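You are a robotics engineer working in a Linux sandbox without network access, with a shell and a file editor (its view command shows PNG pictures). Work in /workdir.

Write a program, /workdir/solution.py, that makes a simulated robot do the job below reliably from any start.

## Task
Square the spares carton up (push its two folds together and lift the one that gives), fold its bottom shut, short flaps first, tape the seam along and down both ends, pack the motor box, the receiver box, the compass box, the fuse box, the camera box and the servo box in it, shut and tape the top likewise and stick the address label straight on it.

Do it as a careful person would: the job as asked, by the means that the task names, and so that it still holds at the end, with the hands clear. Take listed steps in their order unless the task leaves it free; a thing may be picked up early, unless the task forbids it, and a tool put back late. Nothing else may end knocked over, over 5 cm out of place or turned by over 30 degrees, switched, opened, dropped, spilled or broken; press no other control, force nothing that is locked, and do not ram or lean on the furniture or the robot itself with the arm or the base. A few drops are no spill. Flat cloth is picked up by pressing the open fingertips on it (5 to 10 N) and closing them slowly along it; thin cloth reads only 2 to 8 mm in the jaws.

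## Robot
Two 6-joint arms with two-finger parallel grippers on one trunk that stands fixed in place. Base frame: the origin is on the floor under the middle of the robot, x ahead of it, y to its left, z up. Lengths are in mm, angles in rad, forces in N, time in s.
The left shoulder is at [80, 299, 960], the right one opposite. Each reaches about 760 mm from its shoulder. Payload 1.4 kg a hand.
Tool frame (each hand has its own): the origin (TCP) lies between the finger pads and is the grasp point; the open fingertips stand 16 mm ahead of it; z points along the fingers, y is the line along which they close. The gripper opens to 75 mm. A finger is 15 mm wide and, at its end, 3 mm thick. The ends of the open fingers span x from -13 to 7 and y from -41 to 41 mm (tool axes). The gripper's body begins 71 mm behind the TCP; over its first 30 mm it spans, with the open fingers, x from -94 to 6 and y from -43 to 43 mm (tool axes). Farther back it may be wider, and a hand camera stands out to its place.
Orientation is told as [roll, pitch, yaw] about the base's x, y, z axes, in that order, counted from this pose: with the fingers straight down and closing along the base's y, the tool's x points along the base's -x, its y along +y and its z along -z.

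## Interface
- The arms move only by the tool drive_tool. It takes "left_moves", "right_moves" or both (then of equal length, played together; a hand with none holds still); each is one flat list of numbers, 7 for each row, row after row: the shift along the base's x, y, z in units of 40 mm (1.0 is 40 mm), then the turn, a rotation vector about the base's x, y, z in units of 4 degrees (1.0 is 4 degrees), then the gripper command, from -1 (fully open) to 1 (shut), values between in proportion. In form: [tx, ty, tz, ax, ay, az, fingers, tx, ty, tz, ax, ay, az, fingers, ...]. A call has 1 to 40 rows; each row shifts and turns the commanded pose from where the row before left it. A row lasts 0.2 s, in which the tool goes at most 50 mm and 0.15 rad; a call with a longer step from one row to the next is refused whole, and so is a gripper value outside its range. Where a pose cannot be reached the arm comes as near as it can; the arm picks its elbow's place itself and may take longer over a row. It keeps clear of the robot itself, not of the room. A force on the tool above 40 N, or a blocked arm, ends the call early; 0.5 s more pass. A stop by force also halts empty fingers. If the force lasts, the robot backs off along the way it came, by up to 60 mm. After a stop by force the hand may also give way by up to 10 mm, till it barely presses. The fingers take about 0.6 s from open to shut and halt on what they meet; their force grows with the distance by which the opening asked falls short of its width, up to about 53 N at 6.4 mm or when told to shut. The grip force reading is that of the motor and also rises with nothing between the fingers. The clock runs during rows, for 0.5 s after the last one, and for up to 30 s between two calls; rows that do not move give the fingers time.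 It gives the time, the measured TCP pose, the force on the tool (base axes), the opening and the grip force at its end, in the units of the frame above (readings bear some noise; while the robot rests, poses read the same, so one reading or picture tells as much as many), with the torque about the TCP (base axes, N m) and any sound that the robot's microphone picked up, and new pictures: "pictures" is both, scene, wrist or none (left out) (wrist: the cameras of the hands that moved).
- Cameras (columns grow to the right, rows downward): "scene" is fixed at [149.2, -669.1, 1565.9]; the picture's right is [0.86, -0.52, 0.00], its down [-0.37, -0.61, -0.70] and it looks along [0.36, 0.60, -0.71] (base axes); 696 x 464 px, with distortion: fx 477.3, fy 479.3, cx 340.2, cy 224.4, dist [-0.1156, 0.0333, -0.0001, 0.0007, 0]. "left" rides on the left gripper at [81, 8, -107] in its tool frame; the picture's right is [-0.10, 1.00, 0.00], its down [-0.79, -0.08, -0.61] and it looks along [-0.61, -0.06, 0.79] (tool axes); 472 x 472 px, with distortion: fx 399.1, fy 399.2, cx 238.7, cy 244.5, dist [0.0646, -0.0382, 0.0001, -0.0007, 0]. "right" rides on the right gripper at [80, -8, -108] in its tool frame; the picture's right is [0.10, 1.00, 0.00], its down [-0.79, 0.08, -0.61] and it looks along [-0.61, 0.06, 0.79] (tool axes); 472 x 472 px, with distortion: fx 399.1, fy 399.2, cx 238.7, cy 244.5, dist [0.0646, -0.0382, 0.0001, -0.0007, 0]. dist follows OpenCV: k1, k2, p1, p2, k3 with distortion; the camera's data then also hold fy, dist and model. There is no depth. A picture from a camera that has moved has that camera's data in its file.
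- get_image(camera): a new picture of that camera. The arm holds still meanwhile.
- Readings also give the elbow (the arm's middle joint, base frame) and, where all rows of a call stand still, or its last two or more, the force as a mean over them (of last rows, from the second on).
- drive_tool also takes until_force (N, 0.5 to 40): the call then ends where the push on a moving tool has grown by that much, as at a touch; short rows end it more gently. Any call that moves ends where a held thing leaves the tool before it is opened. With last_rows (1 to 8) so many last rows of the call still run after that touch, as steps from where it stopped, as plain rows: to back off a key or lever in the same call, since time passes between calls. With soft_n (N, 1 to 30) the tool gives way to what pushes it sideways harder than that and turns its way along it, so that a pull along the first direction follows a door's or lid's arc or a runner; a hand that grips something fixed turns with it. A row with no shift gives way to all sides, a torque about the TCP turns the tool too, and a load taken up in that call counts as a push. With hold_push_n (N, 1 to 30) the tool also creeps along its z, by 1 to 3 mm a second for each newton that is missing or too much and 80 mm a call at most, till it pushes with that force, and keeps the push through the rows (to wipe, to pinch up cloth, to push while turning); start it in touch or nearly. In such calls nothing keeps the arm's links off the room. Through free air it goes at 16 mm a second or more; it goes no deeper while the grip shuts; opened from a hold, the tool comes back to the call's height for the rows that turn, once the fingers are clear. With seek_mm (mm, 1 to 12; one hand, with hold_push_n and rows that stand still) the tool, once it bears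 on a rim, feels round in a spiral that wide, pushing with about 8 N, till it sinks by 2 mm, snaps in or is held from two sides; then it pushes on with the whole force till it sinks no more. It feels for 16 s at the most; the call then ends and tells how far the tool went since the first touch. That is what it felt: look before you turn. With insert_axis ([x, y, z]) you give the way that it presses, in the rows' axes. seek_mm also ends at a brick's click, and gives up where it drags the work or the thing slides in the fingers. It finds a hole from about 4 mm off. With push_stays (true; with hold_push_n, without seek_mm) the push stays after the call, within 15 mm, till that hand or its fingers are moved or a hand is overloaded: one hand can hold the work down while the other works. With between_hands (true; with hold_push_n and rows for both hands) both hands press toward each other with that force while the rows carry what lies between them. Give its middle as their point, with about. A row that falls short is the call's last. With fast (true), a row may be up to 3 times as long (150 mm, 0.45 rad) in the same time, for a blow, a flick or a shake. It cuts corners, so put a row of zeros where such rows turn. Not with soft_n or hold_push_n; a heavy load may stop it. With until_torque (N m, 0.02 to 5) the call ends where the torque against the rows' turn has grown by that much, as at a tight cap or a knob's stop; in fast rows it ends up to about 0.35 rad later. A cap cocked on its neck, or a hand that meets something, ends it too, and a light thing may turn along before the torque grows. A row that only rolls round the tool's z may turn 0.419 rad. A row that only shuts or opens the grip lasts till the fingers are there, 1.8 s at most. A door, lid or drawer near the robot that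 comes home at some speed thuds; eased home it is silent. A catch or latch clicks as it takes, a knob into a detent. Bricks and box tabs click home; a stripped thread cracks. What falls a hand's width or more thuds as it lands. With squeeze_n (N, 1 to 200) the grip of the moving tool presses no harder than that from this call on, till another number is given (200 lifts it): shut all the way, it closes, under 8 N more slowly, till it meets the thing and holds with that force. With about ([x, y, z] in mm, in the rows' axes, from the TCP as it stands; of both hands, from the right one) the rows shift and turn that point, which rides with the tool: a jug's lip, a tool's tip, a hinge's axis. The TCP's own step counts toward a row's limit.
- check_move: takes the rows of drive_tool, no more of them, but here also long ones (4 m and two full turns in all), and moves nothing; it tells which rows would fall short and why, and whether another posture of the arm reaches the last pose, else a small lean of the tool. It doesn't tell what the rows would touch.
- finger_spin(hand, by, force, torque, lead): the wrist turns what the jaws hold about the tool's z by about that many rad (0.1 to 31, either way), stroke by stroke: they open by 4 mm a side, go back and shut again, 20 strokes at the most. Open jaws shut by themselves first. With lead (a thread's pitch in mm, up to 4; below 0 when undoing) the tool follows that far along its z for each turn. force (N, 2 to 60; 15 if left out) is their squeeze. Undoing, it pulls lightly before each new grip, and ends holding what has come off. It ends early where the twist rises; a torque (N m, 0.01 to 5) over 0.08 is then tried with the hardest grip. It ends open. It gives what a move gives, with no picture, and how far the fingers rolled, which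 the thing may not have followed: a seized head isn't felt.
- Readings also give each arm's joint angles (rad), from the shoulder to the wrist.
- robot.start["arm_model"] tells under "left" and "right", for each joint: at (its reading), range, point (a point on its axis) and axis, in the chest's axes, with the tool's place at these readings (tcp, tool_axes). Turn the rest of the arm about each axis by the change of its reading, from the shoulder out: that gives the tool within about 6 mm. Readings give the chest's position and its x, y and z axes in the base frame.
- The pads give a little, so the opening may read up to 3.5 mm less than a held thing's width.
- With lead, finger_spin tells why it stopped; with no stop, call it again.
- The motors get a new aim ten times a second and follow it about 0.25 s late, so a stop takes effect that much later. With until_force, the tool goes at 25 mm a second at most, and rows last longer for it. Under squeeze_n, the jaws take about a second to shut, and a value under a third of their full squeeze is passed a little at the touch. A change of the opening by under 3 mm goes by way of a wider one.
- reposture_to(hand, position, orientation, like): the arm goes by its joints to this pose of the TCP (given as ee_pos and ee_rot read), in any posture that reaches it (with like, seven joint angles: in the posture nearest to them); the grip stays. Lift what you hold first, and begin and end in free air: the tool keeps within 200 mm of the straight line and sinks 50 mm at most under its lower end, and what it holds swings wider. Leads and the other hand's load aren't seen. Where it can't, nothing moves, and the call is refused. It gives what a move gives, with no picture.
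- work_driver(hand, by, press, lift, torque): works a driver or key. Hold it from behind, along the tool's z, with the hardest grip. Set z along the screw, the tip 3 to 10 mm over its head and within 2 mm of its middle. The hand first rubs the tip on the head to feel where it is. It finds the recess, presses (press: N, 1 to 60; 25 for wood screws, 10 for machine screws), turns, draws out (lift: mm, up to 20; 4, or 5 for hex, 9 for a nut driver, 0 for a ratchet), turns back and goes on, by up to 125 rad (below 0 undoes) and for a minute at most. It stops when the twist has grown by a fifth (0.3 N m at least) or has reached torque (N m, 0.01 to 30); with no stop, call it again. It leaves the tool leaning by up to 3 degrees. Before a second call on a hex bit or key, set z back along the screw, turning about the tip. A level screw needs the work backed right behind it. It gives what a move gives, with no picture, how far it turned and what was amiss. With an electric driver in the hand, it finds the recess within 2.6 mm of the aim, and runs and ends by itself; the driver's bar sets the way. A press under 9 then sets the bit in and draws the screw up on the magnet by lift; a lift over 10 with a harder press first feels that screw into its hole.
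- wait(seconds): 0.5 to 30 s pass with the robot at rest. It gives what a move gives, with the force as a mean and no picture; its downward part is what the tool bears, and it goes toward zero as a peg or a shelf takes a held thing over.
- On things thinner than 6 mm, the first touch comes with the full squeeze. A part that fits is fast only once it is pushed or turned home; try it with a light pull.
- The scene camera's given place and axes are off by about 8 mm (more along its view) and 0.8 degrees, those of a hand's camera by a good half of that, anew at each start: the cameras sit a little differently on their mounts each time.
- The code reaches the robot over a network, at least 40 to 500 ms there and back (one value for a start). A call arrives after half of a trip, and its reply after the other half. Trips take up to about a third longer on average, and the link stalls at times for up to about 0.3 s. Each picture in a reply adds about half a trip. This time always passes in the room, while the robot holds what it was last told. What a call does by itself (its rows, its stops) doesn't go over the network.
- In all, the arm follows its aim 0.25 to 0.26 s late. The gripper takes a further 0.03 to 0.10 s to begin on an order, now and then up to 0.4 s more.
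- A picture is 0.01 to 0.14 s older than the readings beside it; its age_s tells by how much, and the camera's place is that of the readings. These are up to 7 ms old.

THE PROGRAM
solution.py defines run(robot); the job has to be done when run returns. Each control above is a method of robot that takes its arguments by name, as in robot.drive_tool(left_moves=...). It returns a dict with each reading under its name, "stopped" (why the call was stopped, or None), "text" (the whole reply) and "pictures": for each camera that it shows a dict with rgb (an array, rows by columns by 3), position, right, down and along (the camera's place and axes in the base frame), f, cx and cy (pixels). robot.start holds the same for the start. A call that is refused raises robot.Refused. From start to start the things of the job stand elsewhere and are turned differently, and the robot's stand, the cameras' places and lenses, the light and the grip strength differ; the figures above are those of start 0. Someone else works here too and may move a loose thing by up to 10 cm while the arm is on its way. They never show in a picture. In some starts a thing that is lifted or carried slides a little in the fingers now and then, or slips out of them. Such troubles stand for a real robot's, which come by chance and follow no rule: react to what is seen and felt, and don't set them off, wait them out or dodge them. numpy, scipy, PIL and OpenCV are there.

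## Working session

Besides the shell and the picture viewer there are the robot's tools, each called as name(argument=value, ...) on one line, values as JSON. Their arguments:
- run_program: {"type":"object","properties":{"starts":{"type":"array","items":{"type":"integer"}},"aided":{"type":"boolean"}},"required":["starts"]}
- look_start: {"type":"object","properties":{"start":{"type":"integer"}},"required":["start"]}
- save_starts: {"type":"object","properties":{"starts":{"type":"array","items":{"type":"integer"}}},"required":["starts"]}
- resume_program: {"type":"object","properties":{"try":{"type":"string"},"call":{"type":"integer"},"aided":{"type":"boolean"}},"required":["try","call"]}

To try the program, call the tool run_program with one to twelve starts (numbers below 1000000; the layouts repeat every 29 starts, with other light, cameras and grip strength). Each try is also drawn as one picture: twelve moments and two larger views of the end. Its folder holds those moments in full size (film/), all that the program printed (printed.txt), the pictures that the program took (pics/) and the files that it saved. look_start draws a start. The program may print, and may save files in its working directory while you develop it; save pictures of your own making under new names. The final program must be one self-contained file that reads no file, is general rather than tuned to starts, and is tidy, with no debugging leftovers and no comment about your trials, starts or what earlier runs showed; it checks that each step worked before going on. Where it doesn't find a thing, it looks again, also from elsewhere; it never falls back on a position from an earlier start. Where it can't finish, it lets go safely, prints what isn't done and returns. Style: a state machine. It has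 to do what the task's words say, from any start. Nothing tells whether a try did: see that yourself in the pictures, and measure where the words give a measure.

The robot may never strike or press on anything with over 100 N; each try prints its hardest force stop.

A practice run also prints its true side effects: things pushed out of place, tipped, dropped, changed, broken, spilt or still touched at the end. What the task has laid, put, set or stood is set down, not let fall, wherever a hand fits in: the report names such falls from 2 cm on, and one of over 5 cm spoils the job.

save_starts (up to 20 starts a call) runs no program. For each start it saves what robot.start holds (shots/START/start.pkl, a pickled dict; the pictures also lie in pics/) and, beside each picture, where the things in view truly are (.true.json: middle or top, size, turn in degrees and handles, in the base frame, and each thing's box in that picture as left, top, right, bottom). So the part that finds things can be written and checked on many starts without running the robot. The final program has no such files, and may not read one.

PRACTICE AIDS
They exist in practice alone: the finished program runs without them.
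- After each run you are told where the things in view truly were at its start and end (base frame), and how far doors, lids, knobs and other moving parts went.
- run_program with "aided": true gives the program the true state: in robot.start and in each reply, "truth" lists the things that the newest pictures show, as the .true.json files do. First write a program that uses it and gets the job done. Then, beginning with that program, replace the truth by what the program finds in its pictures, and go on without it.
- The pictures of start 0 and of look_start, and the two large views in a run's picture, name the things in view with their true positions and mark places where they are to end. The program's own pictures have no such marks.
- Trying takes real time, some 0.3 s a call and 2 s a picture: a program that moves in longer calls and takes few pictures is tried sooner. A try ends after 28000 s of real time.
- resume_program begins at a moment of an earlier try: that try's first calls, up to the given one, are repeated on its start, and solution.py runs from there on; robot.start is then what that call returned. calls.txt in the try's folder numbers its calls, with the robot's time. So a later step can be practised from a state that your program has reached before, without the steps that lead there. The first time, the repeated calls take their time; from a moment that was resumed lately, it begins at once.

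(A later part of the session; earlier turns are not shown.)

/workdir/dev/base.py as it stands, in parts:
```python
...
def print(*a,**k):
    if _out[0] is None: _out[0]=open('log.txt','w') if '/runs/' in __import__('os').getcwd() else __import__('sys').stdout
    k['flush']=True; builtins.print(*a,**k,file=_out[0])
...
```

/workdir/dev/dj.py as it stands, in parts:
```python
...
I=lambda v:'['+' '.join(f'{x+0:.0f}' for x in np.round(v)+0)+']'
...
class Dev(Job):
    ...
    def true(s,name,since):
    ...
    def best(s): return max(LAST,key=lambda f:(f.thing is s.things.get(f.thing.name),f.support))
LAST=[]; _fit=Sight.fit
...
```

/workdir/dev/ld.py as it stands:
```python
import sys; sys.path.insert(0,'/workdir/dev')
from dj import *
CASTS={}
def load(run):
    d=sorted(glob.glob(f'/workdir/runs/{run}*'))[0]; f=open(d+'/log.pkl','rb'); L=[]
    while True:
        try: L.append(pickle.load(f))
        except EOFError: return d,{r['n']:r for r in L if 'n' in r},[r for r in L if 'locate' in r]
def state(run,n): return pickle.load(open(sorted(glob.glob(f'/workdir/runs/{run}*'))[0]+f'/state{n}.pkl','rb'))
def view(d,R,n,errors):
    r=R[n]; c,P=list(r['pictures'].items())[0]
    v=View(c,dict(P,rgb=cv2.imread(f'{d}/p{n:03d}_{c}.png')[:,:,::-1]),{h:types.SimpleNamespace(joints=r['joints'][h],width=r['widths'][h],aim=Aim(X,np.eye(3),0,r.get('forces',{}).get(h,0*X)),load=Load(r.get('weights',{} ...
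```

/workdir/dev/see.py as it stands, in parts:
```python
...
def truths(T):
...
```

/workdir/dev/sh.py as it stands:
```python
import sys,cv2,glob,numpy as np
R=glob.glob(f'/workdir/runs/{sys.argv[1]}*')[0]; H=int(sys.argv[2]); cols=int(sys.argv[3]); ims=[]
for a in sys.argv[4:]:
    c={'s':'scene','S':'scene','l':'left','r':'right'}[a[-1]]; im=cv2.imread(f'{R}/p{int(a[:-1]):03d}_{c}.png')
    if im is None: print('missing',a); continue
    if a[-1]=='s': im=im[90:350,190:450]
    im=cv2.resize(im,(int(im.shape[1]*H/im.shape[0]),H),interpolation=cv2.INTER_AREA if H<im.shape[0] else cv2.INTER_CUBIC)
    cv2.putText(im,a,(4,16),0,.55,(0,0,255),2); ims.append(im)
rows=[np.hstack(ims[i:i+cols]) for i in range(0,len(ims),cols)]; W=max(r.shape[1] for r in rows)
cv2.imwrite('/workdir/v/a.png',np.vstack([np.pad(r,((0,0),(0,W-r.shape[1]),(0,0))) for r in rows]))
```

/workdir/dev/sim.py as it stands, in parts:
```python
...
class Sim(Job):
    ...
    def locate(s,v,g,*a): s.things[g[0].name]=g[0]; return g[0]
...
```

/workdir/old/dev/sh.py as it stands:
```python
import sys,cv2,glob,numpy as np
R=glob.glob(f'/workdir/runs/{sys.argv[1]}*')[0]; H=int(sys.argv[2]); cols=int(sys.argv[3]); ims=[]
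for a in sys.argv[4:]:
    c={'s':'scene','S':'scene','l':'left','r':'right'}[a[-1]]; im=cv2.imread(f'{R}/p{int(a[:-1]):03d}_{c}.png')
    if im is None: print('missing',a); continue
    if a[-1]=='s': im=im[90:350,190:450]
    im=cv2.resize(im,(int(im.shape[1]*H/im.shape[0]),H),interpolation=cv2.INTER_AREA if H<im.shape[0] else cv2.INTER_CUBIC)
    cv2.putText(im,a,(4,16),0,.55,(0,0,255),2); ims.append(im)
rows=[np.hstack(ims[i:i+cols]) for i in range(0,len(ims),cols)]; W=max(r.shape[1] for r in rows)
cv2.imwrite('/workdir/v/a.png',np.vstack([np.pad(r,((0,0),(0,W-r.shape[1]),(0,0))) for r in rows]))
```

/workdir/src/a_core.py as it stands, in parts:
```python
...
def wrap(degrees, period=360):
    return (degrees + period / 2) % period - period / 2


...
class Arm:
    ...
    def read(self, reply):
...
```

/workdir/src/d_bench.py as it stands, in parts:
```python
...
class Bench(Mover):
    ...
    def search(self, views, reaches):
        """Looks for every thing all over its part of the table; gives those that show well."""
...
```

```bash
cd /workdir && dev/ll 052_start49 123 160; dev/ll 052_start37 185 205; dev/ll 052_start55 158 215
```

```text
--- 052_start49
== fold_long_flaps #123 t=260
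 see125 carton[440 -28 872] D122 sh92 fl[0 0 0 -1 -2 92 -1 92] d[1 1 0]+0 true sh93 fl[. . . 0 -1 105 -1 105] sup0.89/236
 #131 L[367 87 872] e[-1 -2 0] F[0 1 1] w64 R[508 -141 867] e[-3 0 -5] F[1 0 0] lb=105 rb=105 
 #132 L[366 88 870] e[-1 -1 -2] F[0 1 0] w64 R[509 -141 870] e[-1 0 -1] F[0 -1 -1] lb=105 rb=105 
 #133 L[379 68 876] e[1 -3 4] F[-6 7 0] w64 R[498 -119 877] e[-1 4 6] F[6 -7 -1] lb=95 rb=97 
 #134 L[370 62 886] e[2 -3 3] F[-3 6 0] w64 R[509 -111 886] e[-1 4 3] F[2 -4 -1] lb=95 rb=97 
 #135 L[362 56 875] e[3 -3 3] F[-4 6 1] w64 R[519 -101 880] e[0 5 7] F[0 -5 0] lb=95 rb=97 
 #136 L[345 74 872] e[1 -1 -1] F[1 -1 0] w64 R[535 -119 877] e[1 3 4] F[-5 1 0] lb=95 rb=97 
 see138 carton[440 -24 872] D135 sh91 fl[0 0 0 0 -2 92 -1 92] d[0 1 0]+0 true sh91 fl[. 0 . 0 -1 97 -1 95] sup0.95/245
 #144 L[498 56 977] e[0 -2 0] F[0 1 1] R[382 -107 974] e[0 -1 -4] F[0 0 0] lb=95 rb=97 
 #145 L[497 58 977] e[-1 -1 -1] F[1 0 -1] R[383 -106 975] e[1 -1 -3] F[0 0 0] lb=95 rb=97 
 #146 L[418 36 884] e[-27 31 -41] F[0 2 2] R[428 -61 914] e[-8 -8 -10] F[-3 -1 9] bb=3 lb=95 rb=97 
 #147 L[420 35 887] e[-25 29 -37] F[0 3 0] w52 bb=3 lb=95 rb=97 
 #148 L[366 47 846] e[-61 57 -78] F[0 1 1] w52 lb=95 rb=97 
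 #149 R[403 -88 967] e[2 0 3] F[1 0 1] fb=51 lb=95 rb=97 
!! TROUBLE the long flaps do not lie flat
 #153 R[403 -85 1103] e[3 1 4] F[0 0 -1] w8 fb=51 lb=95 rb=96 
 #154 R[401 -85 1100] e[1 0 1] F[1 0 0] w8 fb=51 lb=95 rb=96 
 #155 L[356 61 966] e[2 1 2] F[0 0 -1] w60 fb=51 lb=95 rb=96 
 #156 L[355 62 968] e[1 1 4] F[0 0 0] w60 fb=51 lb=95 rb=96 
 #157 L[354 62 967] e[0 1 2] F[-1 1 0] w60 fb=51 lb=95 rb=96 
== fold_long_flaps #160 t=337
--- 052_start37
 #185 L[359 54 878] e[0 -5 5] F[-4 4 1] w65 R[513 -105 870] e[-6 1 -3] F[1 -4 -1] lb=95 rb=96 
 #186 L[340 74 869] e[-4 -1 -3] F[1 0 0] w65 R[534 -126 868] e[0 -3 -5] F[3 -1 -1] lb=95 rb=96 
 see188 carton[438 -23 871] D135 sh91 fl[0 0 1 0 0 92 0 92] d[0 0 0]+0 true sh91 fl[. 0 . 0 0 96 0 95] sup0.95/277
 #194 L[496 58 975] e[1 1 -3] F[0 1 0] R[379 -103 976] e[-2 1 -1] F[1 1 0] lb=95 rb=96 
 #195 L[495 58 978] e[0 0 1] F[1 0 1] R[380 -104 978] e[-1 0 0] F[0 0 0] lb=95 rb=96 
 #196 L[436 8 921] e[-7 3 -2] F[0 1 7] R[432 -54 919] e[-2 -2 -5] F[-1 0 8] lb=95 rb=96 
 #197 L[438 12 921] e[-4 7 -2] F[0 2 5] w47 lb=95 rb=96 
 #198 L[419 -4 918] e[-4 8 -5] F[2 -1 14] w47 lb=95 rb=96 
 #199 R[399 -88 966] e[1 -2 3] F[1 0 0] lb=95 rb=96 
== fetch_gun #200 t=434
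 see202 NONE carton[439 -14 871] D148 sh92 fl[nan nan -2 0 90 96 90 95] sup0.60/179
!! TROUBLE the carton does not look shut
--- 052_start55
 see159 carton[440 -28 872] D133 sh90 fl[1 2 -1 0 0 92 0 92] d[3 -1 1]-0 true sh90 fl[. 0 . . 0 95 0 95] sup0.98/254
 #165 L[498 52 973] e[-1 0 -5] F[1 -1 0] R[379 -109 978] e[-3 0 0] F[0 0 0] lb=95 rb=95 
 #166 L[499 52 977] e[1 0 -1] F[0 1 0] R[381 -109 980] e[-1 0 2] F[-2 0 -1] lb=95 rb=95 
 #167 L[437 2 921] e[-8 0 -3] F[0 -2 6] R[434 -58 921] e[-2 0 -4] F[-1 0 7] lb=95 rb=95 
 #168 L[439 6 922] e[-5 4 -3] F[0 0 5] w44 lb=95 rb=95 
 #169 L[420 -11 919] e[-5 6 -6] F[1 -1 17] w44 lb=95 rb=95 
 #170 R[400 -93 969] e[1 0 5] F[0 1 0] lb=95 rb=95 
== fetch_gun #171 t=332
 see173 carton[439 -22 872] D147 sh92 fl[1 2 -2 -1 90 92 90 92] d[2 -3 1]-0 true sh92 fl[. . . 0 90 95 90 95] sup0.97/156
 see177 gun[447 -463 769] y55 d[-1 -4 0]-0 sup0.96/163
 #178 R[564 -374 765] e[-4 1 -4] F[0 0 0] w75 lb=95 
 #179 R[565 -375 764] e[-3 0 -5] F[-1 1 -1] w22 lb=95 
 #180 R[568 -376 920] e[1 1 1] F[0 1 -2] w22 lb=95 
 hold#182 gun [-2 1 -3] [0 -3 0] d[-1 -5 0] sup0.96/121
== tape_seam #183 t=351
 hold#187 gun [-8 0 4] [-1 7 0] d[3 1 1] sup0.87/151
 #188 R[553 -97 878] e[-2 1 -3] F[-1 -1 0] w22 lb=95 
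 #189 R[555 -95 883] e[0 2 1] F[-1 0 1] w22 lb=95 
 #190 R[555 -97 884] e[0 0 3] F[0 0 1] w22 lb=95 
 #191 R[539 -88 881] e[-6 2 0] F[8 -3 1] w22 lb=95 !! heard: rip
 #192 R[539 -90 917] e[-6 1 1] F[3 -2 -1] w22 lb=95 !! heard: rip
 #193 R[523 -82 932] e[-2 -5 -4] F[-2 0 4] w22 lb=95 !! heard: rip
 #194 R[509 -67 933] e[9 -5 -3] F[2 0 6] w22 lb=95 !! heard: rip
 #195 R[486 -51 932] e[10 -5 -4] F[2 1 6] w22 lb=95 !! heard: rip
 #196 L[405 84 920] e[2 7 -5] F[0 2 16] lb=95 
 #197 R[441 -26 933] e[6 -6 -4] F[1 0 7] w22 lb=95 !! heard: rip, rip
 #198 R[398 1 933] e[3 -6 -3] F[1 0 6] w22 lb=95 !! heard: rip, rip
 #199 R[357 28 935] e[4 -6 -2] F[1 0 6] w22 lb=95 !! heard: rip
 #200 R[343 28 913] e[9 -19 1] F[-4 2 1] w22 lb=95 !! heard: rip, rip
 #201 R[344 30 898] e[10 -17 2] F[-4 1 2] w22 lb=95 
 #202 R[342 28 898] e[8 -18 2] F[-2 1 2] w22 lb=95 
!! TROUBLE the tape does not stick
 #206 R[228 112 1208] e[1 -2 2] F[-1 0 -2] w22 lb=95 !! heard: snap
 #207 R[227 113 1209] e[-1 -1 2] F[1 0 0] w22 lb=95 
 #208 R[227 113 1212] e[0 -1 6] F[1 1 2] w22 lb=95 
 #209 L[394 161 986] e[2 0 9] F[0 0 -1] w8 lb=95 
 #210 L[394 161 984] e[2 0 7] F[0 -1 0] w8 lb=95 
 #211 L[392 161 979] e[0 0 1] F[0 0 0] w8 lb=95 
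 hold#214 gun [4 -1 -6] [0 -4 0] d[1 -1 3] sup0.95/132
 #215 R[567 -372 773] e[-1 3 6] F[0 0 4] w22 lb=95 
```

```bash
cd /workdir && cat > dev/lf.py <<'E'
import sys,glob,re
for d in sorted(glob.glob(f'/workdir/runs/{sys.argv[1]}*')):
    o=[];last=None;st=''
    for l in open(d+'/log.txt'):
        if l.startswith('=='): st=l.split()[1]
        m=re.search(r'carton\[(\d+) (-?\d+) (\d+)\] D(\d+)',l)
        if m:
            c=list(map(int,m.groups()))
            if st=='fetch_gun': o.append(f"{'B' if c[2]>840 else 'T'}{last[3]}>{c[3]}({c[0]-last[0]},{c[1]-last[1]})")
            last=c
    print(d[-7:],*o)
E
python3 dev/lf.py 051; python3 dev/lf.py 052; grep -n "def fold_long_flaps" -A32 src_051/e_job.py | cut -c1-190 | head -16
```

```text
start10 B131>134(2,3) B131>133(-4,2)
start12 B125>129(4,3)
start17 B125>127(-8,-6) B132>132(4,0) T128>130(-3,-1)
_start2 B126>132(-5,-9) B132>132(-3,1) B133>135(-7,-1)
start22 B132>135(-11,-5) T128>133(-6,-6)
_start3 B125>127(2,3) B128>127(3,-2) B128>127(3,-1) B127>127(2,-1)
_start5 B125>136(-7,-4) T129>143(3,5)
_start6 B124>125(1,0) B126>125(3,0) B126>125(1,0) B126>125(3,0)
_start8 B124>129(3,2) B129>129(3,-1) T128>132(-4,-2)
_start9 B131>137(4,5) B133>134(-2,2)
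start35 B134>146(2,10) B136>137(-2,-1) T133>134(2,1) T132>130(-4,3)
start37 B135>148(1,9) B136>137(-5,0) T133>133(0,0)
start38 B135>140(0,0) T132>138(-4,-7)
start41 B136>144(-3,-3) T133>137(0,4)
start42 B135>141(-1,-1) T132>136(0,-3)
start45 B136>140(5,3)
start46 B136>142(0,3) T133>138(-2,-3)
start47 B136>141(0,10) T132>135(-1,-2)
start49
start53 B136>139(1,4) T132>133(2,1)
start55 B133>147(-1,6) B137>136(2,3) B137>136(2,3) B136>137(2,3)
start56 B135>142(0,2) B134>134(1,2) T133>141(3,8)
390:    def fold_long_flaps(self):
391-        """Folds both long flaps down; then the left hand holds them with a finger on each."""
392-        carton = self.shift(WORK_PLACE, SEAM + 5)
393-        top, seam, far = carton.lid()
394-        walls = {'left': 'front', 'right': 'back'}
395-
396-        def on_flap(side, angle):
397-            course, dip, roll = table_of(angle, (0, 90), {'left': [(-34, 25, -48), (0, 52, -23)], 'right': [(111, 27, -68), (112, 41, -78)]}[side])
398-            press = np.interp(angle, (0, 15, 30, 50, 70, 90), (0, 5.5, 8, 6.5, 5.3, 6.5))
399-            aim = flap_aim(carton, walls[side], angle, pointing(carton.seam - 180 + course, dip, roll), press, 66 - angle / 22, 19 * SIDE[side] * seam)
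400-            return self.arms[side].eased(aim, 20)
401-
402-        starts = {side: carton.flaps[FLAPS.index((wall, 1))] for side, wall in walls.items()}
403-        ways = {side: [on_flap(side, angle) for angle in np.linspace(starts[side], 90, 10)] for side in SIDE}
404-        self.travel(**{side: on_flap(side, starts[side] - 14).shifted(0 * Z) for side in SIDE})
405-        self.home_in(*SIDE)
```

```bash
cd /workdir && python3 dev/pk.py 052; dev/ll 052_start45 272 440 120 | grep -v "^ see.* sup0.9" | sed -E 's/ (lb|rb|lt|rt)=-?[0-9]+//g' | head -90
```

```text
052_start35 | comp#312[-27 25 1 0 8] #345[-30 25 5 0 0] #346[-31 24 1 0 9] #348[-34 25 4 0 0] #455[-37 28 4 1 0] | serv#348[25 28 1 0 6] | fuse#367[-25 -33 1 0 6] #384[-29 -32 2 0 4] #387[-31 -32 1 1 8] #441[-32 -32 3 1 3] | rece#387[27 -26 4 0 1] #441[27 -27 1 0 7] | came#407[2 24 32 0 0] #443[1 27 32 1 0] | moto#443[-4 -31 27 0 4]
052_start37 | comp#365[-26 26 1 0 10] #382[-27 26 4 1 2] | serv#385[26 27 1 1 6] | fuse#405[-25 -32 1 0 7] | rece#425[32 -29 4 0 0] | came#461[1 29 32 0 0] | moto#481[1 -32 28 0 2]
052_start38 | comp#261[-31 27 4 0 0] | serv#297[25 29 1 -1 6] | fuse#316[-25 -31 1 -1 6] #350[-29 -31 1 0 7] | rece#352[32 -31 4 0 0] | came#372[3 26 32 0 0] #408[2 30 32 1 0] | moto#408[5 -30 28 -1 1]
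052_start41 | comp#260[-26 29 1 1 7] #293[-27 29 3 0 2] #403[-31 31 4 0 0] | serv#296[27 30 3 0 3] #403[24 32 2 0 4] | fuse#315[-26 -31 1 0 6] #335[-30 -31 1 1 7] | rece#335[29 -29 4 0 0] | came#371[3 27 32 1 0] #391[2 35 32 -1 0] | moto#391[-1 -30 28 1 2]
052_start42 | comp#294[-27 25 1 0 7] #309[-29 25 3 0 2] #403[-33 27 4 0 0] | serv#312[25 27 3 0 3] | fuse#332[-25 -34 1 1 6] #348[-28 -34 1 0 6] | rece#351[30 -31 4 0 0] | came#371[0 24 32 0 0] | moto#391[2 -32 28 0 1]
052_start45 | comp#311[-26 26 1 -12 6] #343[-30 27 4 -14 0] #390[-29 28 2 -14 5] #411[-29 28 4 -13 0] #423[-32 30 4 -13 1] | serv#331[26 36 1 -14 5] #390[27 37 4 -13 0] #411[26 37 1 -13 5] #423[23 39 1 -13 5] #424[25 39 3 -13 0] | fuse#349[-10 -28 0 -12 4] #423[-15 -26 0 -11 5] | rece#372[45 -16 4 -11 0] | came#391[10 36 31 -10 1] #423[6 38 32 -11 1] | moto#411[18 -23 28 -9 0]
052_start46 | comp#258[-27 30 1 0 8] #291[-30 30 4 0 0] #384[-34 32 4 0 0] | serv#294[25 29 1 0 6] | fuse#314[-27 -32 0 -1 7] #384[-31 -30 0 1 7] | rece#332[29 -30 4 0 1] | came#352[0 26 32 0 0] | moto#372[2 -33 28 0 1]
052_start47 | comp#383[-28 23 1 -1 8] #398[-29 23 2 -1 4] #401[-30 23 4 -1 0] #507[-33 26 4 -2 1] | serv#401[26 29 1 -1 6] | fuse#421[-26 -30 1 -1 7] #455[-30 -30 1 -1 7] | rece#457[29 -30 4 -1 1] | came#477[1 25 32 0 0] #507[0 29 32 0 0] | moto#495[4 -32 28 0 1]
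052_start53 | comp#266[-24 29 1 1 7] #299[-26 28 3 -1 3] #408[-29 30 4 -1 1] | serv#302[29 33 1 -2 6] | fuse#322[-23 -31 1 -1 6] #338[-28 -31 1 0 7] | rece#340[31 -29 4 0 0] | came#360[4 30 32 0 0] | moto#395[6 -31 28 -1 1]
052_start56 | comp#353[-31 25 5 0 0] | serv#373[24 29 1 0 6] | fuse#393[-26 -33 1 1 7] #411[-30 -33 1 -1 7] | rece#413[29 -31 3 -1 3] | came#449[-1 24 32 -1 0] #481[-3 29 32 -1 0] | moto#469[3 -33 28 0 1]
--- 052_start45
== pack #272 t=607
 see280 compass[702 341 754] y-107 d[3 2 0]+0 sup1.00/60
 #281 L[701 340 740] e[-1 -1 0] F[-1 0 0] w75 
 #282 L[703 340 740] e[1 -2 0] F[1 1 1] w49 
 #283 L[687 344 795] e[-2 -2 -5] F[3 1 -1] w49 
 hold#285 compass [-1 0 -4] [0 0 0] d[3 3 4] sup1.00/48
 hold#288 compass [0 1 0] [0 0 0] d[2 1 0] sup1.00/49
 #289 L[471 316 740] e[0 -1 2] F[1 1 1] w49 
 #290 L[472 317 740] e[0 0 2] F[0 -2 3] w49 
 #291 L[471 317 739] e[0 0 1] F[0 1 1] w75 
 #292 L[465 304 798] e[0 -1 0] F[1 0 -1] w75 
== pack #293 t=646
 see296 compass[471 314 754] y153 d[1 2 0]-0 sup1.00/62
 #297 L[468 313 738] e[-3 -1 -2] F[0 0 1] w75 
 #298 L[468 313 737] e[-4 -1 -3] F[-1 0 0] w49 
 #299 L[469 315 805] e[1 -1 1] F[0 0 0] w49 
 hold#301 compass [3 -1 -2] [0 0 0] d[2 1 0] sup1.00/46
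 hold#304 compass [0 0 -1] [0 0 0] d[1 -2 0] sup1.00/46
 #305 L[475 29 792] e[-1 1 1] F[-1 0 2] w49 
 #306 L[475 29 787] e[-1 1 -4] F[2 -2 0] w49 
 #307 L[475 28 787] e[-1 0 -3] F[0 0 0] w49 
 #308 L[479 30 754] e[2 -2 1] F[3 -1 0] w49 
 #309 L[478 30 746] e[2 -2 3] F[-1 0 2] w49 
 #310 L[478 30 746] e[2 -2 2] F[0 0 2] w49 
 #311 L[478 30 745] e[1 -2 2] F[0 0 0] w58 
 #312 L[478 26 931] e[2 -2 1] F[-2 1 -1] w58 
== pack #313 t=682
 see316 servo[378 527 754] y106 d[-1 1 0]-0 sup1.00/69
 #317 L[378 525 740] e[-1 -2 0] F[0 0 1] w75 
 #318 L[378 525 737] e[0 -3 -3] F[0 1 1] w48 
 #319 L[380 527 806] e[2 -1 1] F[0 0 -1] w48 
 hold#321 servo [0 0 -4] [0 1 0] d[0 1 1] sup1.00/63
 hold#324 servo [0 0 1] [0 0 0] d[0 -1 0] sup1.00/62
 #325 L[436 89 788] e[-3 2 -2] F[1 -1 0] w48 
 #326 L[437 90 789] e[-1 2 -2] F[0 0 0] w48 
 #327 L[439 88 790] e[1 0 0] F[0 1 0] w48 
 #328 L[451 74 757] e[3 -3 3] F[-1 1 0] w48 
 #329 L[449 75 746] e[2 -2 2] F[-2 2 1] w48 
 #330 L[450 74 746] e[3 -2 2] F[0 0 2] w48 
 #331 L[448 74 745] e[1 -2 2] F[-1 0 0] w56 
 #332 L[442 86 934] e[3 -1 4] F[-1 1 -2] w56 
== pack #333 t=717
 see336 fuse[514 528 753] y113 d[1 0 0]+0 sup1.00/53
 #337 L[513 523 736] e[-1 -5 -4] F[1 0 0] w75 
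 #338 L[512 521 734] e[-1 -6 -6] F[1 0 1] w36 
 #339 L[514 528 804] e[2 -4 0] F[-3 -3 0] w36 
 hold#341 fuse [-5 -1 -6] [0 0 0] d[-1 1 2] sup1.00/38
 hold#344 fuse [-1 0 0] [0 1 0] d[0 -2 0] sup1.00/39
 #345 L[426 -2 792] e[0 -1 1] F[1 0 0] w36 
 #346 L[430 -7 750] e[2 -1 0] F[2 -1 1] w36 
 #347 L[430 -7 742] e[1 0 1] F[0 0 2] w36 
 #348 L[430 -7 741] e[1 -1 1] F[0 0 2] w36 
 #349 L[430 -7 741] e[2 0 0] F[0 0 0] w44 
 #350 L[428 -2 928] e[2 0 -2] F[-3 2 -1] w44 
== pack #351 t=750
 see354 NONE receiver[377 263 752] y27 sup0.38/55
 see356 receiver[377 263 752] y-153 d[0 0 0]-0 sup1.00/42
 see359 receiver[377 263 752] y-153 d[0 0 0]+0 sup1.00/60
 #360 L[376 262 740] e[-1 -1 0] F[1 0 0] w75 
 #361 L[374 261 738] e[-3 -2 -2] F[0 0 0] w37 
 #362 L[377 260 806] e[1 -3 1] F[-1 2 0] w37 
 hold#364 receiver [5 -1 -2] [0 -1 0] d[1 1 -2] sup1.00/49
 hold#367 receiver [0 0 1] [0 0 0] d[-1 -1 -1] sup1.00/50
 #368 L[388 60 789] e[0 1 -1] F[0 -1 1] w37 
 #369 L[394 52 756] e[2 1 0] F[-2 1 1] w37 
 #370 L[394 51 746] e[2 -1 1] F[1 0 2] w37 
 #371 L[394 51 746] e[2 -1 1] F[2 0 2] w37 
 #372 L[394 52 746] e[2 0 0] F[1 0 0] w46 
 #373 L[389 60 931] e[2 2 1] F[0 0 -1] w46 
== pack #374 t=791
 see377 camera[486 431 758] y114 d[0 2 0]+0 sup1.00/63
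 #378 L[486 431 740] e[-1 0 0] F[-1 0 1] w75 
 #379 L[484 430 737] e[-2 -1 -3] F[-1 0 1] w44 
 #380 L[488 434 805] e[2 2 1] F[0 0 0] w44 
 hold#382 camera [2 0 -3] [0 0 0] d[0 2 0] sup1.00/51
 hold#385 camera [0 0 -1] [0 0 0] d[1 -1 0] sup1.00/52
 #386 L[457 55 812] e[-2 0 -5] F[1 0 0] w44 
 #387 L[458 55 817] e[-1 0 0] F[-2 1 -1] w44 
 #388 L[461 60 783] e[1 2 3] F[-1 1 0] w44 
 #389 L[461 60 773] e[1 3 3] F[1 0 2] w44 
 #390 L[459 61 773] e[-1 3 3] F[-1 1 2] w44 
 #391 L[459 60 772] e[-1 2 2] F[0 -1 1] w52 
 #392 L[463 55 933] e[4 0 3] F[1 0 0] w52 
== pack #393 t=823
 see396 motor[556 342 759] y-175 d[1 0 0]+0 sup1.00/62
 #397 L[552 342 738] e[-4 0 -2] F[-4 0 0] w74 
 #398 L[551 341 736] e[-5 -1 -4] F[-2 0 2] w46 
 #399 L[555 342 805] e[0 0 0] F[5 0 0] w46 
 hold#401 motor [5 -1 -7] [0 -1 0] d[2 1 1] sup1.00/48
```

```bash
cd /workdir && dev/ll 052_start45 261 279 170; dev/ll 052_start45 413 436 170; cat dev/pk.py; sed -n 95,313p src/c_sight.py
```

```text
--- 052_start45
== stand_carton #261 t=580
 see263 carton[433 38 794] D121 sh88 fl[90 90 90 90 0 -1 0 -1] d[0 -1 2]+0 true sh88 fl[. 92 90 . 0 0 1 0] sup0.89/189
== spread_flaps #267 t=591
 #270 L[336 178 814] e[-7 -2 -2] F[0 1 4] R[513 -101 812] e[-9 4 -5] F[1 -1 3] lt=-115 rt=-119 
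 #271 L[375 131 947] e[-1 0 -1] F[-3 2 -1] R[492 -55 949] e[2 1 2] F[0 0 0] lt=-59 rt=-61 
== pack #272 t=607
 see274 carton[437 41 794] D123 sh88 fl[90 90 90 90 1 -62 1 -59] d[0 0 1]-0 true sh88 fl[90 92 90 92 0 -61 1 -59] sup0.91/219
--- 052_start45
== fold_short_flaps #413 t=856
 see415 carton[440 27 794] D132 sh88 fl[90 90 90 90 -2 -60 -2 -57] d[1 0 1]+0 true sh88 fl[90 . 90 90 -1 -61 -1 -57] sup0.98/252
 #421 L[305 171 872] e[-1 1 -2] F[-1 0 0] R[575 -118 868] e[0 -1 -3] F[0 0 0] lt=-57 rt=-61 
 #422 L[307 170 875] e[1 -1 1] F[0 0 -1] R[576 -118 870] e[1 0 -1] F[1 0 0] lt=-57 rt=-61 
 #423 L[412 63 820] e[12 -8 17] F[1 -3 4] R[483 -21 803] e[2 -4 0] F[-2 0 1] lt=109 rt=124 
 #424 L[414 70 816] e[44 -34 39] F[3 -3 12] lt=110 rt=132 
 #425 L[412 64 818] e[13 -7 15] F[2 -3 5] lt=109 rt=131 
 #426 R[512 -54 778] e[1 -4 1] F[0 2 0] lt=109 rt=172 
 #427 R[486 -26 797] e[5 -9 -6] F[-4 -1 1] lt=109 rt=134 
 #428 L[386 89 906] e[3 -2 6] F[2 -1 0] R[496 -37 902] e[-2 0 2] F[2 0 0] lt=63 rt=95 
!! TROUBLE a short flap does not go down
 #432 R[501 -42 929] e[0 -1 2] F[-1 0 0] w8 lt=63 rt=95 
 #433 R[502 -41 931] e[1 1 4] F[-1 0 0] w8 lt=63 rt=95 
 #434 R[501 -41 927] e[0 0 0] F[1 0 0] w8 lt=63 rt=95 
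 #435 L[373 99 928] e[4 -2 6] F[0 0 -1] w8 lt=63 rt=95 
 #436 L[370 100 927] e[1 -2 5] F[1 0 0] w8 lt=63 rt=95 
"""true places of packed boxes in the carton's frame"""
import sys,re; sys.path.insert(0,'/workdir/dev')
from ld import *
for d in sorted(sum([glob.glob(f'/workdir/runs/{p}*') for p in sys.argv[1:]],[])):
    txt=open(d+'/log.txt').read(); ns=[int(x) for x in re.findall(r'== pack #(\d+)',txt)]
    if not ns: continue
    f=open(d+'/log.pkl','rb'); R={}
    while True:
        try: r=pickle.load(f)
        except EOFError: break
        if 'n' in r: R[r['n']]=r
    last={}; T={}; out={}
    for n in range(ns[0],ns[-1]+34):
        if n in R and 'left_ee_pos' in R[n]: Q=R[n]
        if n not in R or not R[n].get('truth'): continue
        T.update({t['name']:t for t in R[n]['truth']})
        c=truths(T.values()).get('carton')
        if not c: continue
        D=125+wrap(c.seam-125,180); B=np.array([heading(D),heading(D-90),Z])
        for t in R[n]['truth']:
            if t['name'].endswith(' box'):
                p=B@(vec(*t['centre'])-vec(*c.place[:2],743)); p[2]=t['foot_top_z'][0]-743; v=np.r_[p,wrap(t['yaw']-D,90),t['tilt']]; k=t['name'][:4]
                if abs(p[0])<110 and abs(p[1])<80 and (k not in last or abs(v-last[k]).max()>3) and not (Q['left_grip_force']>5 and norm(vec(*Q['left_ee_pos'])-t['centre'])<45): last[k]=v; out.setdefault(k,[]).append(f'#{n}{I(v)}')
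    builtins.print(os.path.basename(d),*[k+' '.join(v) for k,v in out.items()],sep=' | ')
                share = (0.85 - self.value) / 0.4 if name == 'dark' else (self.value - 0.6) / 0.9
                share = np.clip(share, 0, 1) * np.clip(((0.45 if name == 'dark' else 0.3) - self.saturation) / 0.2, 0, 1)
            self.tints[name] = np.float32(share)
        return self.tints[name]

    def evidence(self, name):
        """1 where a colour shows, a little under 0 where it does not and 0 where nothing can be seen."""
        return cv2.GaussianBlur(np.clip(2.4 * self.tint(name) - 0.8, -0.2, 1) * self.open, (0, 0), 1.5)

    def outline(self, blocks):
        """Points that should show on the outlines of the blocks: two corners and a share for each, its normal and its block."""
        corners = [b.corners() for b in blocks]
        firsts, stacked = np.cumsum([0] + [len(c) for c in corners]), np.concatenate(corners)
        pixels, ahead = self.pixels(stacked), self.depths(stacked) > 10
        covered, rows = {}, [np.zeros((0, 4))]
        for index, b in enumerate(blocks):
            own = slice(firsts[index], firsts[index + 1])
            if b.tint and ahead[own].any():
                hull = firsts[index] + cv2.convexHull(np.float32(pixels[own]), returnPoints=False)[:, 0]
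                cover = covered.setdefault(b.tint, np.zeros_like(self.open))
                cv2.fillConvexPoly(cover, np.int32(pixels[hull] * 8), 1, shift=3)
                following = np.roll(hull, -1)
                lengths = norm(pixels[following] - pixels[hull], axis=1) * (ahead[hull] & ahead[following])
                marks = np.r_[0, np.cumsum(np.minimum(lengths, 400))]
                edge, share = np.divmod(np.interp(np.arange(2, marks[-1], 7), marks, range(len(marks))), 1)
                edge = edge.astype(int)
                keep = (np.minimum(share, 1 - share) * lengths[edge] > 2) | bool(b.radii)
                rows.append(np.c_[hull[edge], following[edge], share, np.full(len(edge), index)][keep])
        rows = np.concatenate(rows)
        a, b, owner = rows[:, [0, 1, 3]].astype(int).T
        points = stacked[a] + rows[:, 2:3] * (stacked[b] - stacked[a])
        normals = (pixels[b] - pixels[a])[:, ::-1] * (1, -1)
        normals /= norm(normals, axis=1, keepdims=True) + 1e-9
        spots = self.pixels(points)
        shows = (sample(self.open, spots + 3 * normals) > 0.9) & (sample(self.open, spots - 3 * normals) > 0.9)
        for index, other in enumerate(blocks):
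            own, others = shows & (owner == index), shows & (owner != index)
            shows[others] = ~other.hides(self.place, points[others])
            for step in (2.5, 6) if own.any() else ():
                shows[own] &= sample(covered[other.tint], spots[own] + step * normals[own]) < 0.3
        return a[shows], b[shows], rows[shows, 2:3], points[shows], normals[shows], owner[shows]

    def edges(self, tint, spots, normals, reach):
        """How far along its normal from each spot the colour ends (nan where it does not)."""
        steps = np.arange(-reach - 3, reach + 4)
        line = spots[:, None] + steps[:, None] * normals[:, None]
        share = sample(self.tint(tint), line)
        drop = (share[:, :-6] + share[:, 1:-5] + share[:, 2:-4] - share[:, 4:-2] - share[:, 5:-1] - share[:, 6:]) / 3
        drop *= sample(self.open, line[:, 6:])
        best = (drop * (1 - 0.4 * abs(steps[3:-3]) / reach)).argmax(1)
        fine = steps[best + 3, None] + np.arange(-2, 2.1, 0.5)
        colours = np.stack([sample(self.rgb[..., k], spots[:, None] + fine[..., None] * normals[:, None]) for k in range(3)], -1)
        slope = (np.diff(colours, axis=1) ** 2).sum(-1) + 1e-9
        return np.where(drop[np.arange(len(best)), best] > 0.3, (slope * (fine[:, 1:] - 0.25)).sum(1) / slope.sum(1), np.nan)


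@dataclass
class Finding:
    """A thing as the pictures show it, the number of outline points that should show and the share of them that does."""
    thing: Thing
    count: int
    support: float
    doubt: np.ndarray

    def __lt__(self, other):
        return self.support < other.support


class Sight:
    """Fits the things' shapes to pictures, and with them the errors of the cameras' mounts and of the joints."""

    def __init__(self):
        self.errors = {camera: np.zeros(len(doubt)) for camera, doubt in DOUBTS.items()}
        self.tips = {}
        self.random = np.random.default_rng(0)

    def find_tips(self, side, views):
        """The open fingertips are the highest points of what stays dark in all pictures of a hand."""
        light = np.uint8(230 * np.mean([np.minimum(view.value + view.saturation, 1.1) for view in views], 0))
        tips = []
        for left in (85, 295):
            _, dark = cv2.threshold(light[155:275, left:left + 100], 0, 1, cv2.THRESH_BINARY_INV | cv2.THRESH_OTSU)
            _, labels, sizes, _ = cv2.connectedComponentsWithStats(cv2.morphologyEx(dark, cv2.MORPH_OPEN, None))
            rows, columns = np.nonzero(labels == 1 + sizes[1:, cv2.CC_STAT_AREA].argmax())
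            tips.append((left + columns[rows < rows.min() + 4].mean(), 155 + rows.min()))
        self.tips[side] = (tips - views[0].centre) / views[0].focal
        self.errors[side][:3] = least_squares(lambda shift: self.tip_misses(side, np.r_[shift, 0, 0, 0]), np.zeros(3)).x

    def tip_misses(self, side, errors):
        place, axes = MOUNTS[side]
        local = (((SEEN_TIP + 37.5 * Y) * [(1, -1, 1), (1, 1, 1)] - place) @ axes - errors[:3]) @ turn(errors[3:6])
        return 400 * (local[:, :2] / local[:, 2:] - self.tips[side]).ravel()

    def probes(self, thing):
        """Points within the coloured parts of a thing, by colour."""
        if thing.name == 'sheet':
            return {tint: thing.place + points @ thing.axes.T for tint, points in SHEET_PROBES.items()}
        points = {}
        for b in thing.blocks:
            if b.tint:
                corners = b.corners()[::7 if b.radii else 1]
                points.setdefault(b.tint, []).extend([*(b.middle + share * (corners - b.middle) for share in (0.92, 0.55))])
        return {tint: self.random.permutation(np.concatenate(found))[:90] for tint, found in points.items()}

    def best_of(self, score, tried, jitter, rounds=7):
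        """Improves on the best of the tried guesses by ever smaller random changes."""
        for k in range(rounds):
            best = tried[np.argsort(-score(tried))[:60 // (k + 1)]]
            tried = np.r_[best, best[self.random.integers(len(best), size=500)] + self.random.normal(size=(500, len(jitter))) * jitter * 0.65 ** k]
        return tried[score(tried).argmax()]

    def seek(self, thing, views, span, degrees, shun=()):
        """The thing, slid by up to span (x, y) and turned by up to so many degrees to where its colours show best."""
        probes = {tint: points - thing.middle for tint, points in self.probes(thing).items()}
        maps = [(view, tint, view.evidence(tint)) for view in views for tint in probes]
        limits = vec(*span, degrees)

        def score(guesses):
            places = thing.middle + guesses * (1, 1, 0)
            points = {tint: places[:, None] + p @ about(2, rad(guesses[:, 2])).swapaxes(1, 2) for tint, p in probes.items()}
            total = sum(cv2.remap(seen, np.float32(view.pixels(points[tint])), None, cv2.INTER_LINEAR).mean(1) for view, tint, seen in maps)
            return total - 99 * sum(b.distance(places) < 25 for b in shun) - 99 * (abs(guesses) > 1.3 * limits).any(1)

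        count = int(np.clip(np.prod(span) / 20, 600, 6000))
        best = self.best_of(score, self.random.uniform(-1, 1, (count, 3)) * limits, np.minimum(limits / 3, (20, 20, 25)))
        return thing.slid(thing.middle + best, best[2])

    def showing(self, thing, view):
        """How well a thing's colours show at its place in a picture, up to 1."""
        return np.mean([sample(view.evidence(tint), view.pixels(points)).mean() for tint, points in self.probes(thing).items()])

    def align(self, side, views, things):
        """A first guess at an arm's joint errors: those with which known things fall on their colours in its pictures."""
        maps = [(view, view.evidence(tint), points) for thing in things for tint, points in self.probes(thing).items() for view in views]
        mount = MOUNTS[side][0] + MOUNTS[side][1] @ self.errors[side][:3]

        def score(guesses):
            total = -0.03 * ((guesses / CHAIN_DOUBT) ** 2).sum(1)
            poses = {view: Chain(side, SAG + guesses).tool(view.joints) for view in views}
            for view, seen, points in maps:
                places, axes = poses[view]
                local = (points - (places + axes @ mount)[:, None]) @ (axes @ MOUNTS[side][1])
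                pixels = local[..., :2] / np.maximum(local[..., 2:], 10) * view.focal + view.centre
                total += cv2.remap(seen, np.float32(pixels), None, cv2.INTER_LINEAR).sum(1) / 30
            return total

        self.errors[side][6:] = self.best_of(score, self.random.normal(size=(2000, 11)) * CHAIN_DOUBT, CHAIN_DOUBT / 2)

    def fit(self, views, wanted, others=(), reaches=(12, 8, 5, 3, 3), calibrate=False):
        """Fits outlines to edges. `wanted` pairs each thing with the doubt in each of its ways to vary."""
        sizes = [len(doubt) for _, doubt in wanted] + [6] * len(views) + [len(d) for d in DOUBTS.values()]
        slots = dict(zip([*range(len(wanted)), *views, *DOUBTS], np.split(np.arange(sum(sizes)), np.cumsum(sizes))))
        state = np.zeros(sum(sizes))
        for camera, doubt in DOUBTS.items():
            state[slots[camera]] = self.errors[camera] / doubt

        def varied(k, step=0.0):
            return wanted[k][0].varied((state[slots[k]] + step) * wanted[k][1])

        def corners(thing):
            return np.concatenate([b.corners() for b in thing.blocks])

        for reach in reaches:
            things = [varied(k) for k in range(len(wanted))]
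            blocks = [b for thing in things for b in thing.blocks]
            owners = np.repeat(range(len(things)), [len(thing.blocks) for thing in things])
            slopes = [np.array([(corners(varied(k, step)) - base) / 0.01 if doubt else 0 * base
                                for step, doubt in zip(0.01 * np.eye(sizes[k]), wanted[k][1])])
                      for k, base in enumerate(map(corners, things))]
            firsts = np.cumsum([0] + [slope.shape[1] for slope in slopes])
            rows, misses, whose = [], [], []
            for view in views:
                errors = self.errors[view.camera].copy()
                errors[:6] += state[slots[view]] * view.play
                view.settle({**self.errors, view.camera: errors})
                outline = view.outline(blocks + [replace(b, tint='') for thing in others for b in thing.blocks])
                a, b, share, points, normals, owner = outline
                spots, miss = view.pixels(points), np.zeros(len(points))
                for index in set(owner):
                    miss[owner == index] = view.edges(blocks[index].tint, spots[owner == index], normals[owner == index], reach)
                pull = np.c_[normals * view.focal, -(normals * (spots - view.centre)).sum(1)] @ view.axes.T / view.depths(points)[:, None]
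                row = np.zeros((len(points), len(state)))
                for k, slope in enumerate(slopes):
                    own = owners[owner] == k
                    moved = slope[:, a[own] - firsts[k]] * (1 - share[own]) + slope[:, b[own] - firsts[k]] * share[own]
                    row[np.ix_(own, slots[k])] = (moved * pull[own]).sum(-1).T
                slope = np.zeros((len(points), len(errors)))
                for k, step in enumerate(1e-4 * np.eye(len(errors) if calibrate else 6, len(errors))):
                    place, axes = view.eye(errors + step)
                    slope[:, k] = -(pull * (place - view.place + np.cross(turn_of(axes @ view.axes.T), points - view.place))).sum(1) / 1e-4
                row[:, slots[view]] = slope[:, :6] * view.play
                row[:, slots[view.camera]] = slope * DOUBTS[view.camera] * calibrate
                rows.append(row), misses.append(miss), whose.append(owners[owner])
            for side in SIDE if calibrate else ():
                miss, row = self.tip_misses(side, self.errors[side]), np.zeros((4, len(state)))
                row[:, slots[side]] = np.array([self.tip_misses(side, self.errors[side] + step) - miss for step in np.diag(DOUBTS[side])]).T
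                rows.append(row), misses.append(-miss), whose.append(np.full(4, -1))
            rows, misses, whose = map(np.concatenate, (rows, misses, whose))
            row, miss, edge, step = rows[~np.isnan(misses)], misses[~np.isnan(misses)], whose[~np.isnan(misses)] >= 0, 0 * state
            for scale in np.geomspace(reach, max(reach / 5, 0.8), 5):
                weights = np.where(edge, 1 / (1 + ((miss - row @ step) / scale) ** 2) / max(scale, 2) ** 2, 1)
                normal = row.T @ (row * weights[:, None]) + np.eye(len(state))
                step = np.linalg.solve(normal, row.T @ (weights * miss) - state)
            state += step
            for camera in DOUBTS if calibrate else ():
                self.errors[camera] = state[slots[camera]] * DOUBTS[camera]
        good, doubts = abs(misses - rows @ step) < 2, np.sqrt(np.diag(np.linalg.inv(normal)))
        return [Finding(varied(k), (whose == k).sum(), good[whose == k].sum() / max((whose == k).sum(), 1), doubts[slots[k]] * doubt)
                for k, (_, doubt) in enumerate(wanted)]


def slit_contrast(carton, views):
    """How dark the slits between the flaps are where they should show on the flat carton."""
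    points = np.array([[carton.at(-30 + across, end * along, 6) for across in range(-4, 5)] for end in (1, -1) for along in range(62, 122, 6)])
    contrasts = [0.0]
    for view in views:
        value = sample(view.value, view.pixels(points))
        contrasts.extend((1 - value.min(1) / value.max(1))[sample(view.open, view.pixels(points)).min(1) > 0.9])
    return np.median(contrasts)
```

```bash
cd /workdir && cat dev/ld.py | head -40; cat > dev/cp.py <<'E'
"""true carton pose changes: cp.py RUN from to"""
import sys; sys.path.insert(0,'/workdir/dev')
from ld import *
d=glob.glob(f'/workdir/runs/{sys.argv[1]}*')[0]; f=open(d+'/log.pkl','rb'); last=None
while True:
    try: r=pickle.load(f)
    except EOFError: break
    if 'n' in r and int(sys.argv[2])<=r['n']<=int(sys.argv[3]) and r.get('truth'):
        W=[t for t in r['truth'] if 'wall' in t['name'] or 'inside' in t['name']]
        c=truths(r['truth']).get('carton')
        if c is not None:
            v=np.r_[c.place,wrap(c.seam-125,180)+125]
            builtins.print(f"#{r['n']}"+(I(v) if last is None or abs(v-last).max()>1.5 else ''),end=' '); last=v
builtins.print()
E
python3 dev/cp.py 052_start45 272 415
```

```text
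import sys; sys.path.insert(0,'/workdir/dev')
from dj import *
CASTS={}
def load(run):
    d=sorted(glob.glob(f'/workdir/runs/{run}*'))[0]; f=open(d+'/log.pkl','rb'); L=[]
    while True:
        try: L.append(pickle.load(f))
        except EOFError: return d,{r['n']:r for r in L if 'n' in r},[r for r in L if 'locate' in r]
def state(run,n): return pickle.load(open(sorted(glob.glob(f'/workdir/runs/{run}*'))[0]+f'/state{n}.pkl','rb'))
def view(d,R,n,errors):
    r=R[n]; c,P=list(r['pictures'].items())[0]
    v=View(c,dict(P,rgb=cv2.imread(f'{d}/p{n:03d}_{c}.png')[:,:,::-1]),{h:types.SimpleNamespace(joints=r['joints'][h],width=r['widths'][h],aim=Aim(X,np.eye(3),0,r.get('forces',{}).get(h,0*X)),load=Load(r.get('weights',{}).get(h,0))) for h in SIDE},CASTS.setdefault((d,c),[])); v.settle(errors); v.n=n; return v
#272[436 41 792 123] #273 #274 #275 #276 #277 #278 #279 #280 #281 #282 #283 #284 #285 #286[423 15 792 136] #287 #288 #289 #290 #291 #292 #293 #294 #295 #296 #297 #298 #299 #300 #301 #302 #303 #304 #305[432 22 792 138] #306 #307 #308[434 24 792 138] #309 #310 #311[438 27 792 138] #312 #313 #314 #315 #316 #317 #318 #319 #320 #321 #322 #323 #324 #325[439 30 792 137] #326 #327 #328 #329 #330 #331 #332 #333 #334 #335 #336 #337 #338 #339 #340 #341 #342 #343 #344 #345[440 30 792 135] #346 #347 #348 #349[438 26 792 133] #350 #351 #352 #353 #354 #355 #356 #357 #358 #359 #360 #361 #362 #363 #364 #365 #366 #367 #368 #369 #370 #371 #372 #373 #374 #375 #376 #377 #378 #379 #380 #381 #382 #383 #384 #385 #386 #387 #388 #389 #390 #391[439 28 792 132] #392 #393 #394 #395 #396 #397 #398 #399 #400 #401 #402 #403 #404 #405 #406 #407 #408 #409 #410 #411 #412 #413 #414 #415 
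```

```bash
cd /workdir && python3 dev/sh.py 052_start45 520 2 285s 288s
```

```text
(no output)
```

View /workdir/v/a.png

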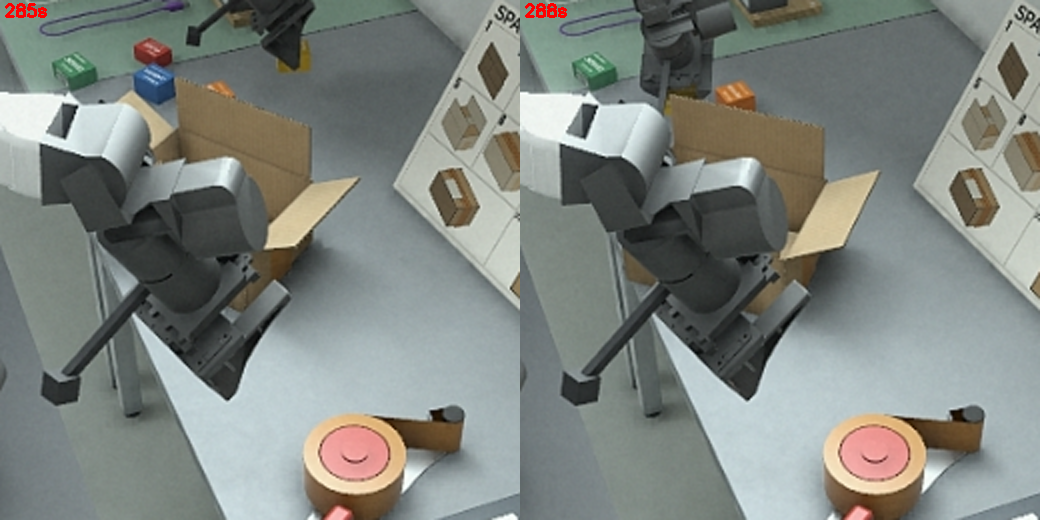

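```bash
cd /workdir && cat > /tmp/t1.py <<'E'
import sys,re; sys.path.insert(0,'/workdir/dev')
from ld import *
from multiprocessing import Pool
def one(run):
    d,R,Ls=load(run); txt=open(d+'/log.txt').read(); out=[run]
    for m in re.finditer(r'== pack #(\d+)(.*?)(?=\n==)',txt,re.S):
        hs=re.findall(r'hold#(\d+) (\w+)',m.group(2))
        if len(hs)<2 or re.search(r'w75[^\n]*$',m.group(2)): continue
        n=int(hs[1][0]); nxt=int(re.search(r'#(\d+)',txt[m.end():]).group(1)); S=state(run,nxt)
        j=Dev.__new__(Dev); vars(j).update(S); vs=[view(d,R,k,j.sight.errors) for k in (n-1,n)]; c=j.things['carton']
        j.truth={t['name']:dict(t,n=n) for k in (n-1,n) for t in R[k]['truth']}; t=j.true('carton',0); LAST.clear(); t0=time.time()
        f=Job.locate(j,vs,[c],(0,40))
        e=lambda a:f"{I((a.place-t.place)[:2])}{a.seam-t.seam:+.0f}"
        out.append(f"{e(c)}>{e(f) if f else 'NONE'} {j.best.support:.2f}/{j.best.count}")
    return ' | '.join(out)+f' {time.time()-t0:.1f}s'
with Pool(2) as p:
    for r in p.imap(one,['052_start%d'%k for k in (45,35,37,38,41,42,46,47,53,56)]): builtins.print(r)
E
python3 /tmp/t1.py
```

```text
052_start45 | [14 26]-13>[8 10]+0 0.75/118 | [-2 14]-15>NONE 1.00/63 | [-5 9]-13>NONE 0.62/80 | [-1 15]-10>[0 0]-0 0.98/95 | [-1 15]-10>NONE 0.99/71 | [-2 14]-10>[0 -1]+0 0.74/100 0.5s
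052_start35 | [1 -1]-0>[5 -2]+1 0.79/104 | [1 -1]-0>[-2 5]-0 1.00/86 | [1 -1]-0>[-1 1]+0 0.72/117 | [1 -1]-0>[0 -1]+0 0.96/105 | [1 -1]-0>[-1 3]+0 0.95/92 | [1 -1]-0>[0 -2]+0 0.81/125 0.5s
052_start37 | [0 1]+0>[1 1]+0 0.85/100 | [0 1]-0>[-2 2]-0 0.85/79 | [0 1]+0>[-2 1]-0 0.80/105 | [0 1]-0>[0 1]+0 0.79/100 | [0 1]+0>[0 2]+0 0.98/81 | [0 1]+0>[-1 3]+0 0.89/93 | [0 1]+0>[0 0]-0 0.85/112 0.6s
052_start38 | [2 1]-0>[2 0]+0 0.81/113 | [2 1]-0>NONE 1.00/93 | [2 1]-0>[0 1]-0 0.86/98 | [2 1]-0>[0 2]-0 0.86/76 | [2 1]-0>[1 2]-0 0.96/108 | [2 1]-0>[0 1]-0 1.00/53 | [2 1]-0>[1 0]-0 0.89/101 0.5s
052_start41 | [1 0]+0>[4 -1]+0 0.86/92 | [1 0]+0>[2 1]+1 0.97/74 | [1 0]+0>[2 0]-0 0.88/98 | [1 0]+0>[2 1]-0 0.97/78 | [1 0]+0>NONE 0.64/111 | [1 0]+0>[1 -1]+0 0.85/103 0.5s
052_start42 | [-1 0]-0>[0 -2]+0 0.94/97 | [-1 0]-0>[-1 -1]+0 1.00/81 | [-1 0]-0>NONE 0.69/103 | [-1 0]-0>[-1 -1]+0 0.92/96 | [-1 0]-0>[0 -1]-0 1.00/87 | [-1 0]-0>[0 -2]-0 0.78/115 0.5s
052_start46 | [1 0]-0>[8 -10]-0 0.81/121 | [0 -1]+0>[-2 2]-0 0.97/99 | [0 -1]+0>[-1 0]-0 0.86/121 | [0 -1]+0>[-1 1]+0 0.99/102 | [0 -1]+0>[0 1]+0 0.96/108 | [0 -1]+0>[-1 -1]-0 0.88/137 0.5s
052_start47 | [1 1]-0>NONE 0.69/91 | [1 0]-0>NONE 0.97/64 | [1 1]-0>[1 -1]+0 0.84/76 | [1 0]-0>NONE 0.96/51 | [1 1]-0>[2 0]+0 0.95/77 | [1 1]-0>[1 -1]-0 0.92/84 0.5s
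052_start53 | [1 1]+0>[2 -1]-0 0.73/100 | [3 3]-1>NONE 0.99/78 | [2 2]-0>[0 1]+0 0.81/105 | [2 2]-0>[1 0]+0 0.93/86 | [2 2]-0>[1 1]+0 0.82/90 | [2 2]-0>[0 0]+0 0.82/110 0.5s
052_start56 | [2 0]-0>[8 -10]-0 0.89/111 | [2 0]-0>[0 2]-0 1.00/87 | [2 0]-0>[0 2]-0 0.88/104 | [2 0]-0>[1 1]+0 1.00/86 | [2 0]-0>[1 2]+0 0.88/102 | [2 0]-0>[0 1]+0 0.85/115 0.5s
```

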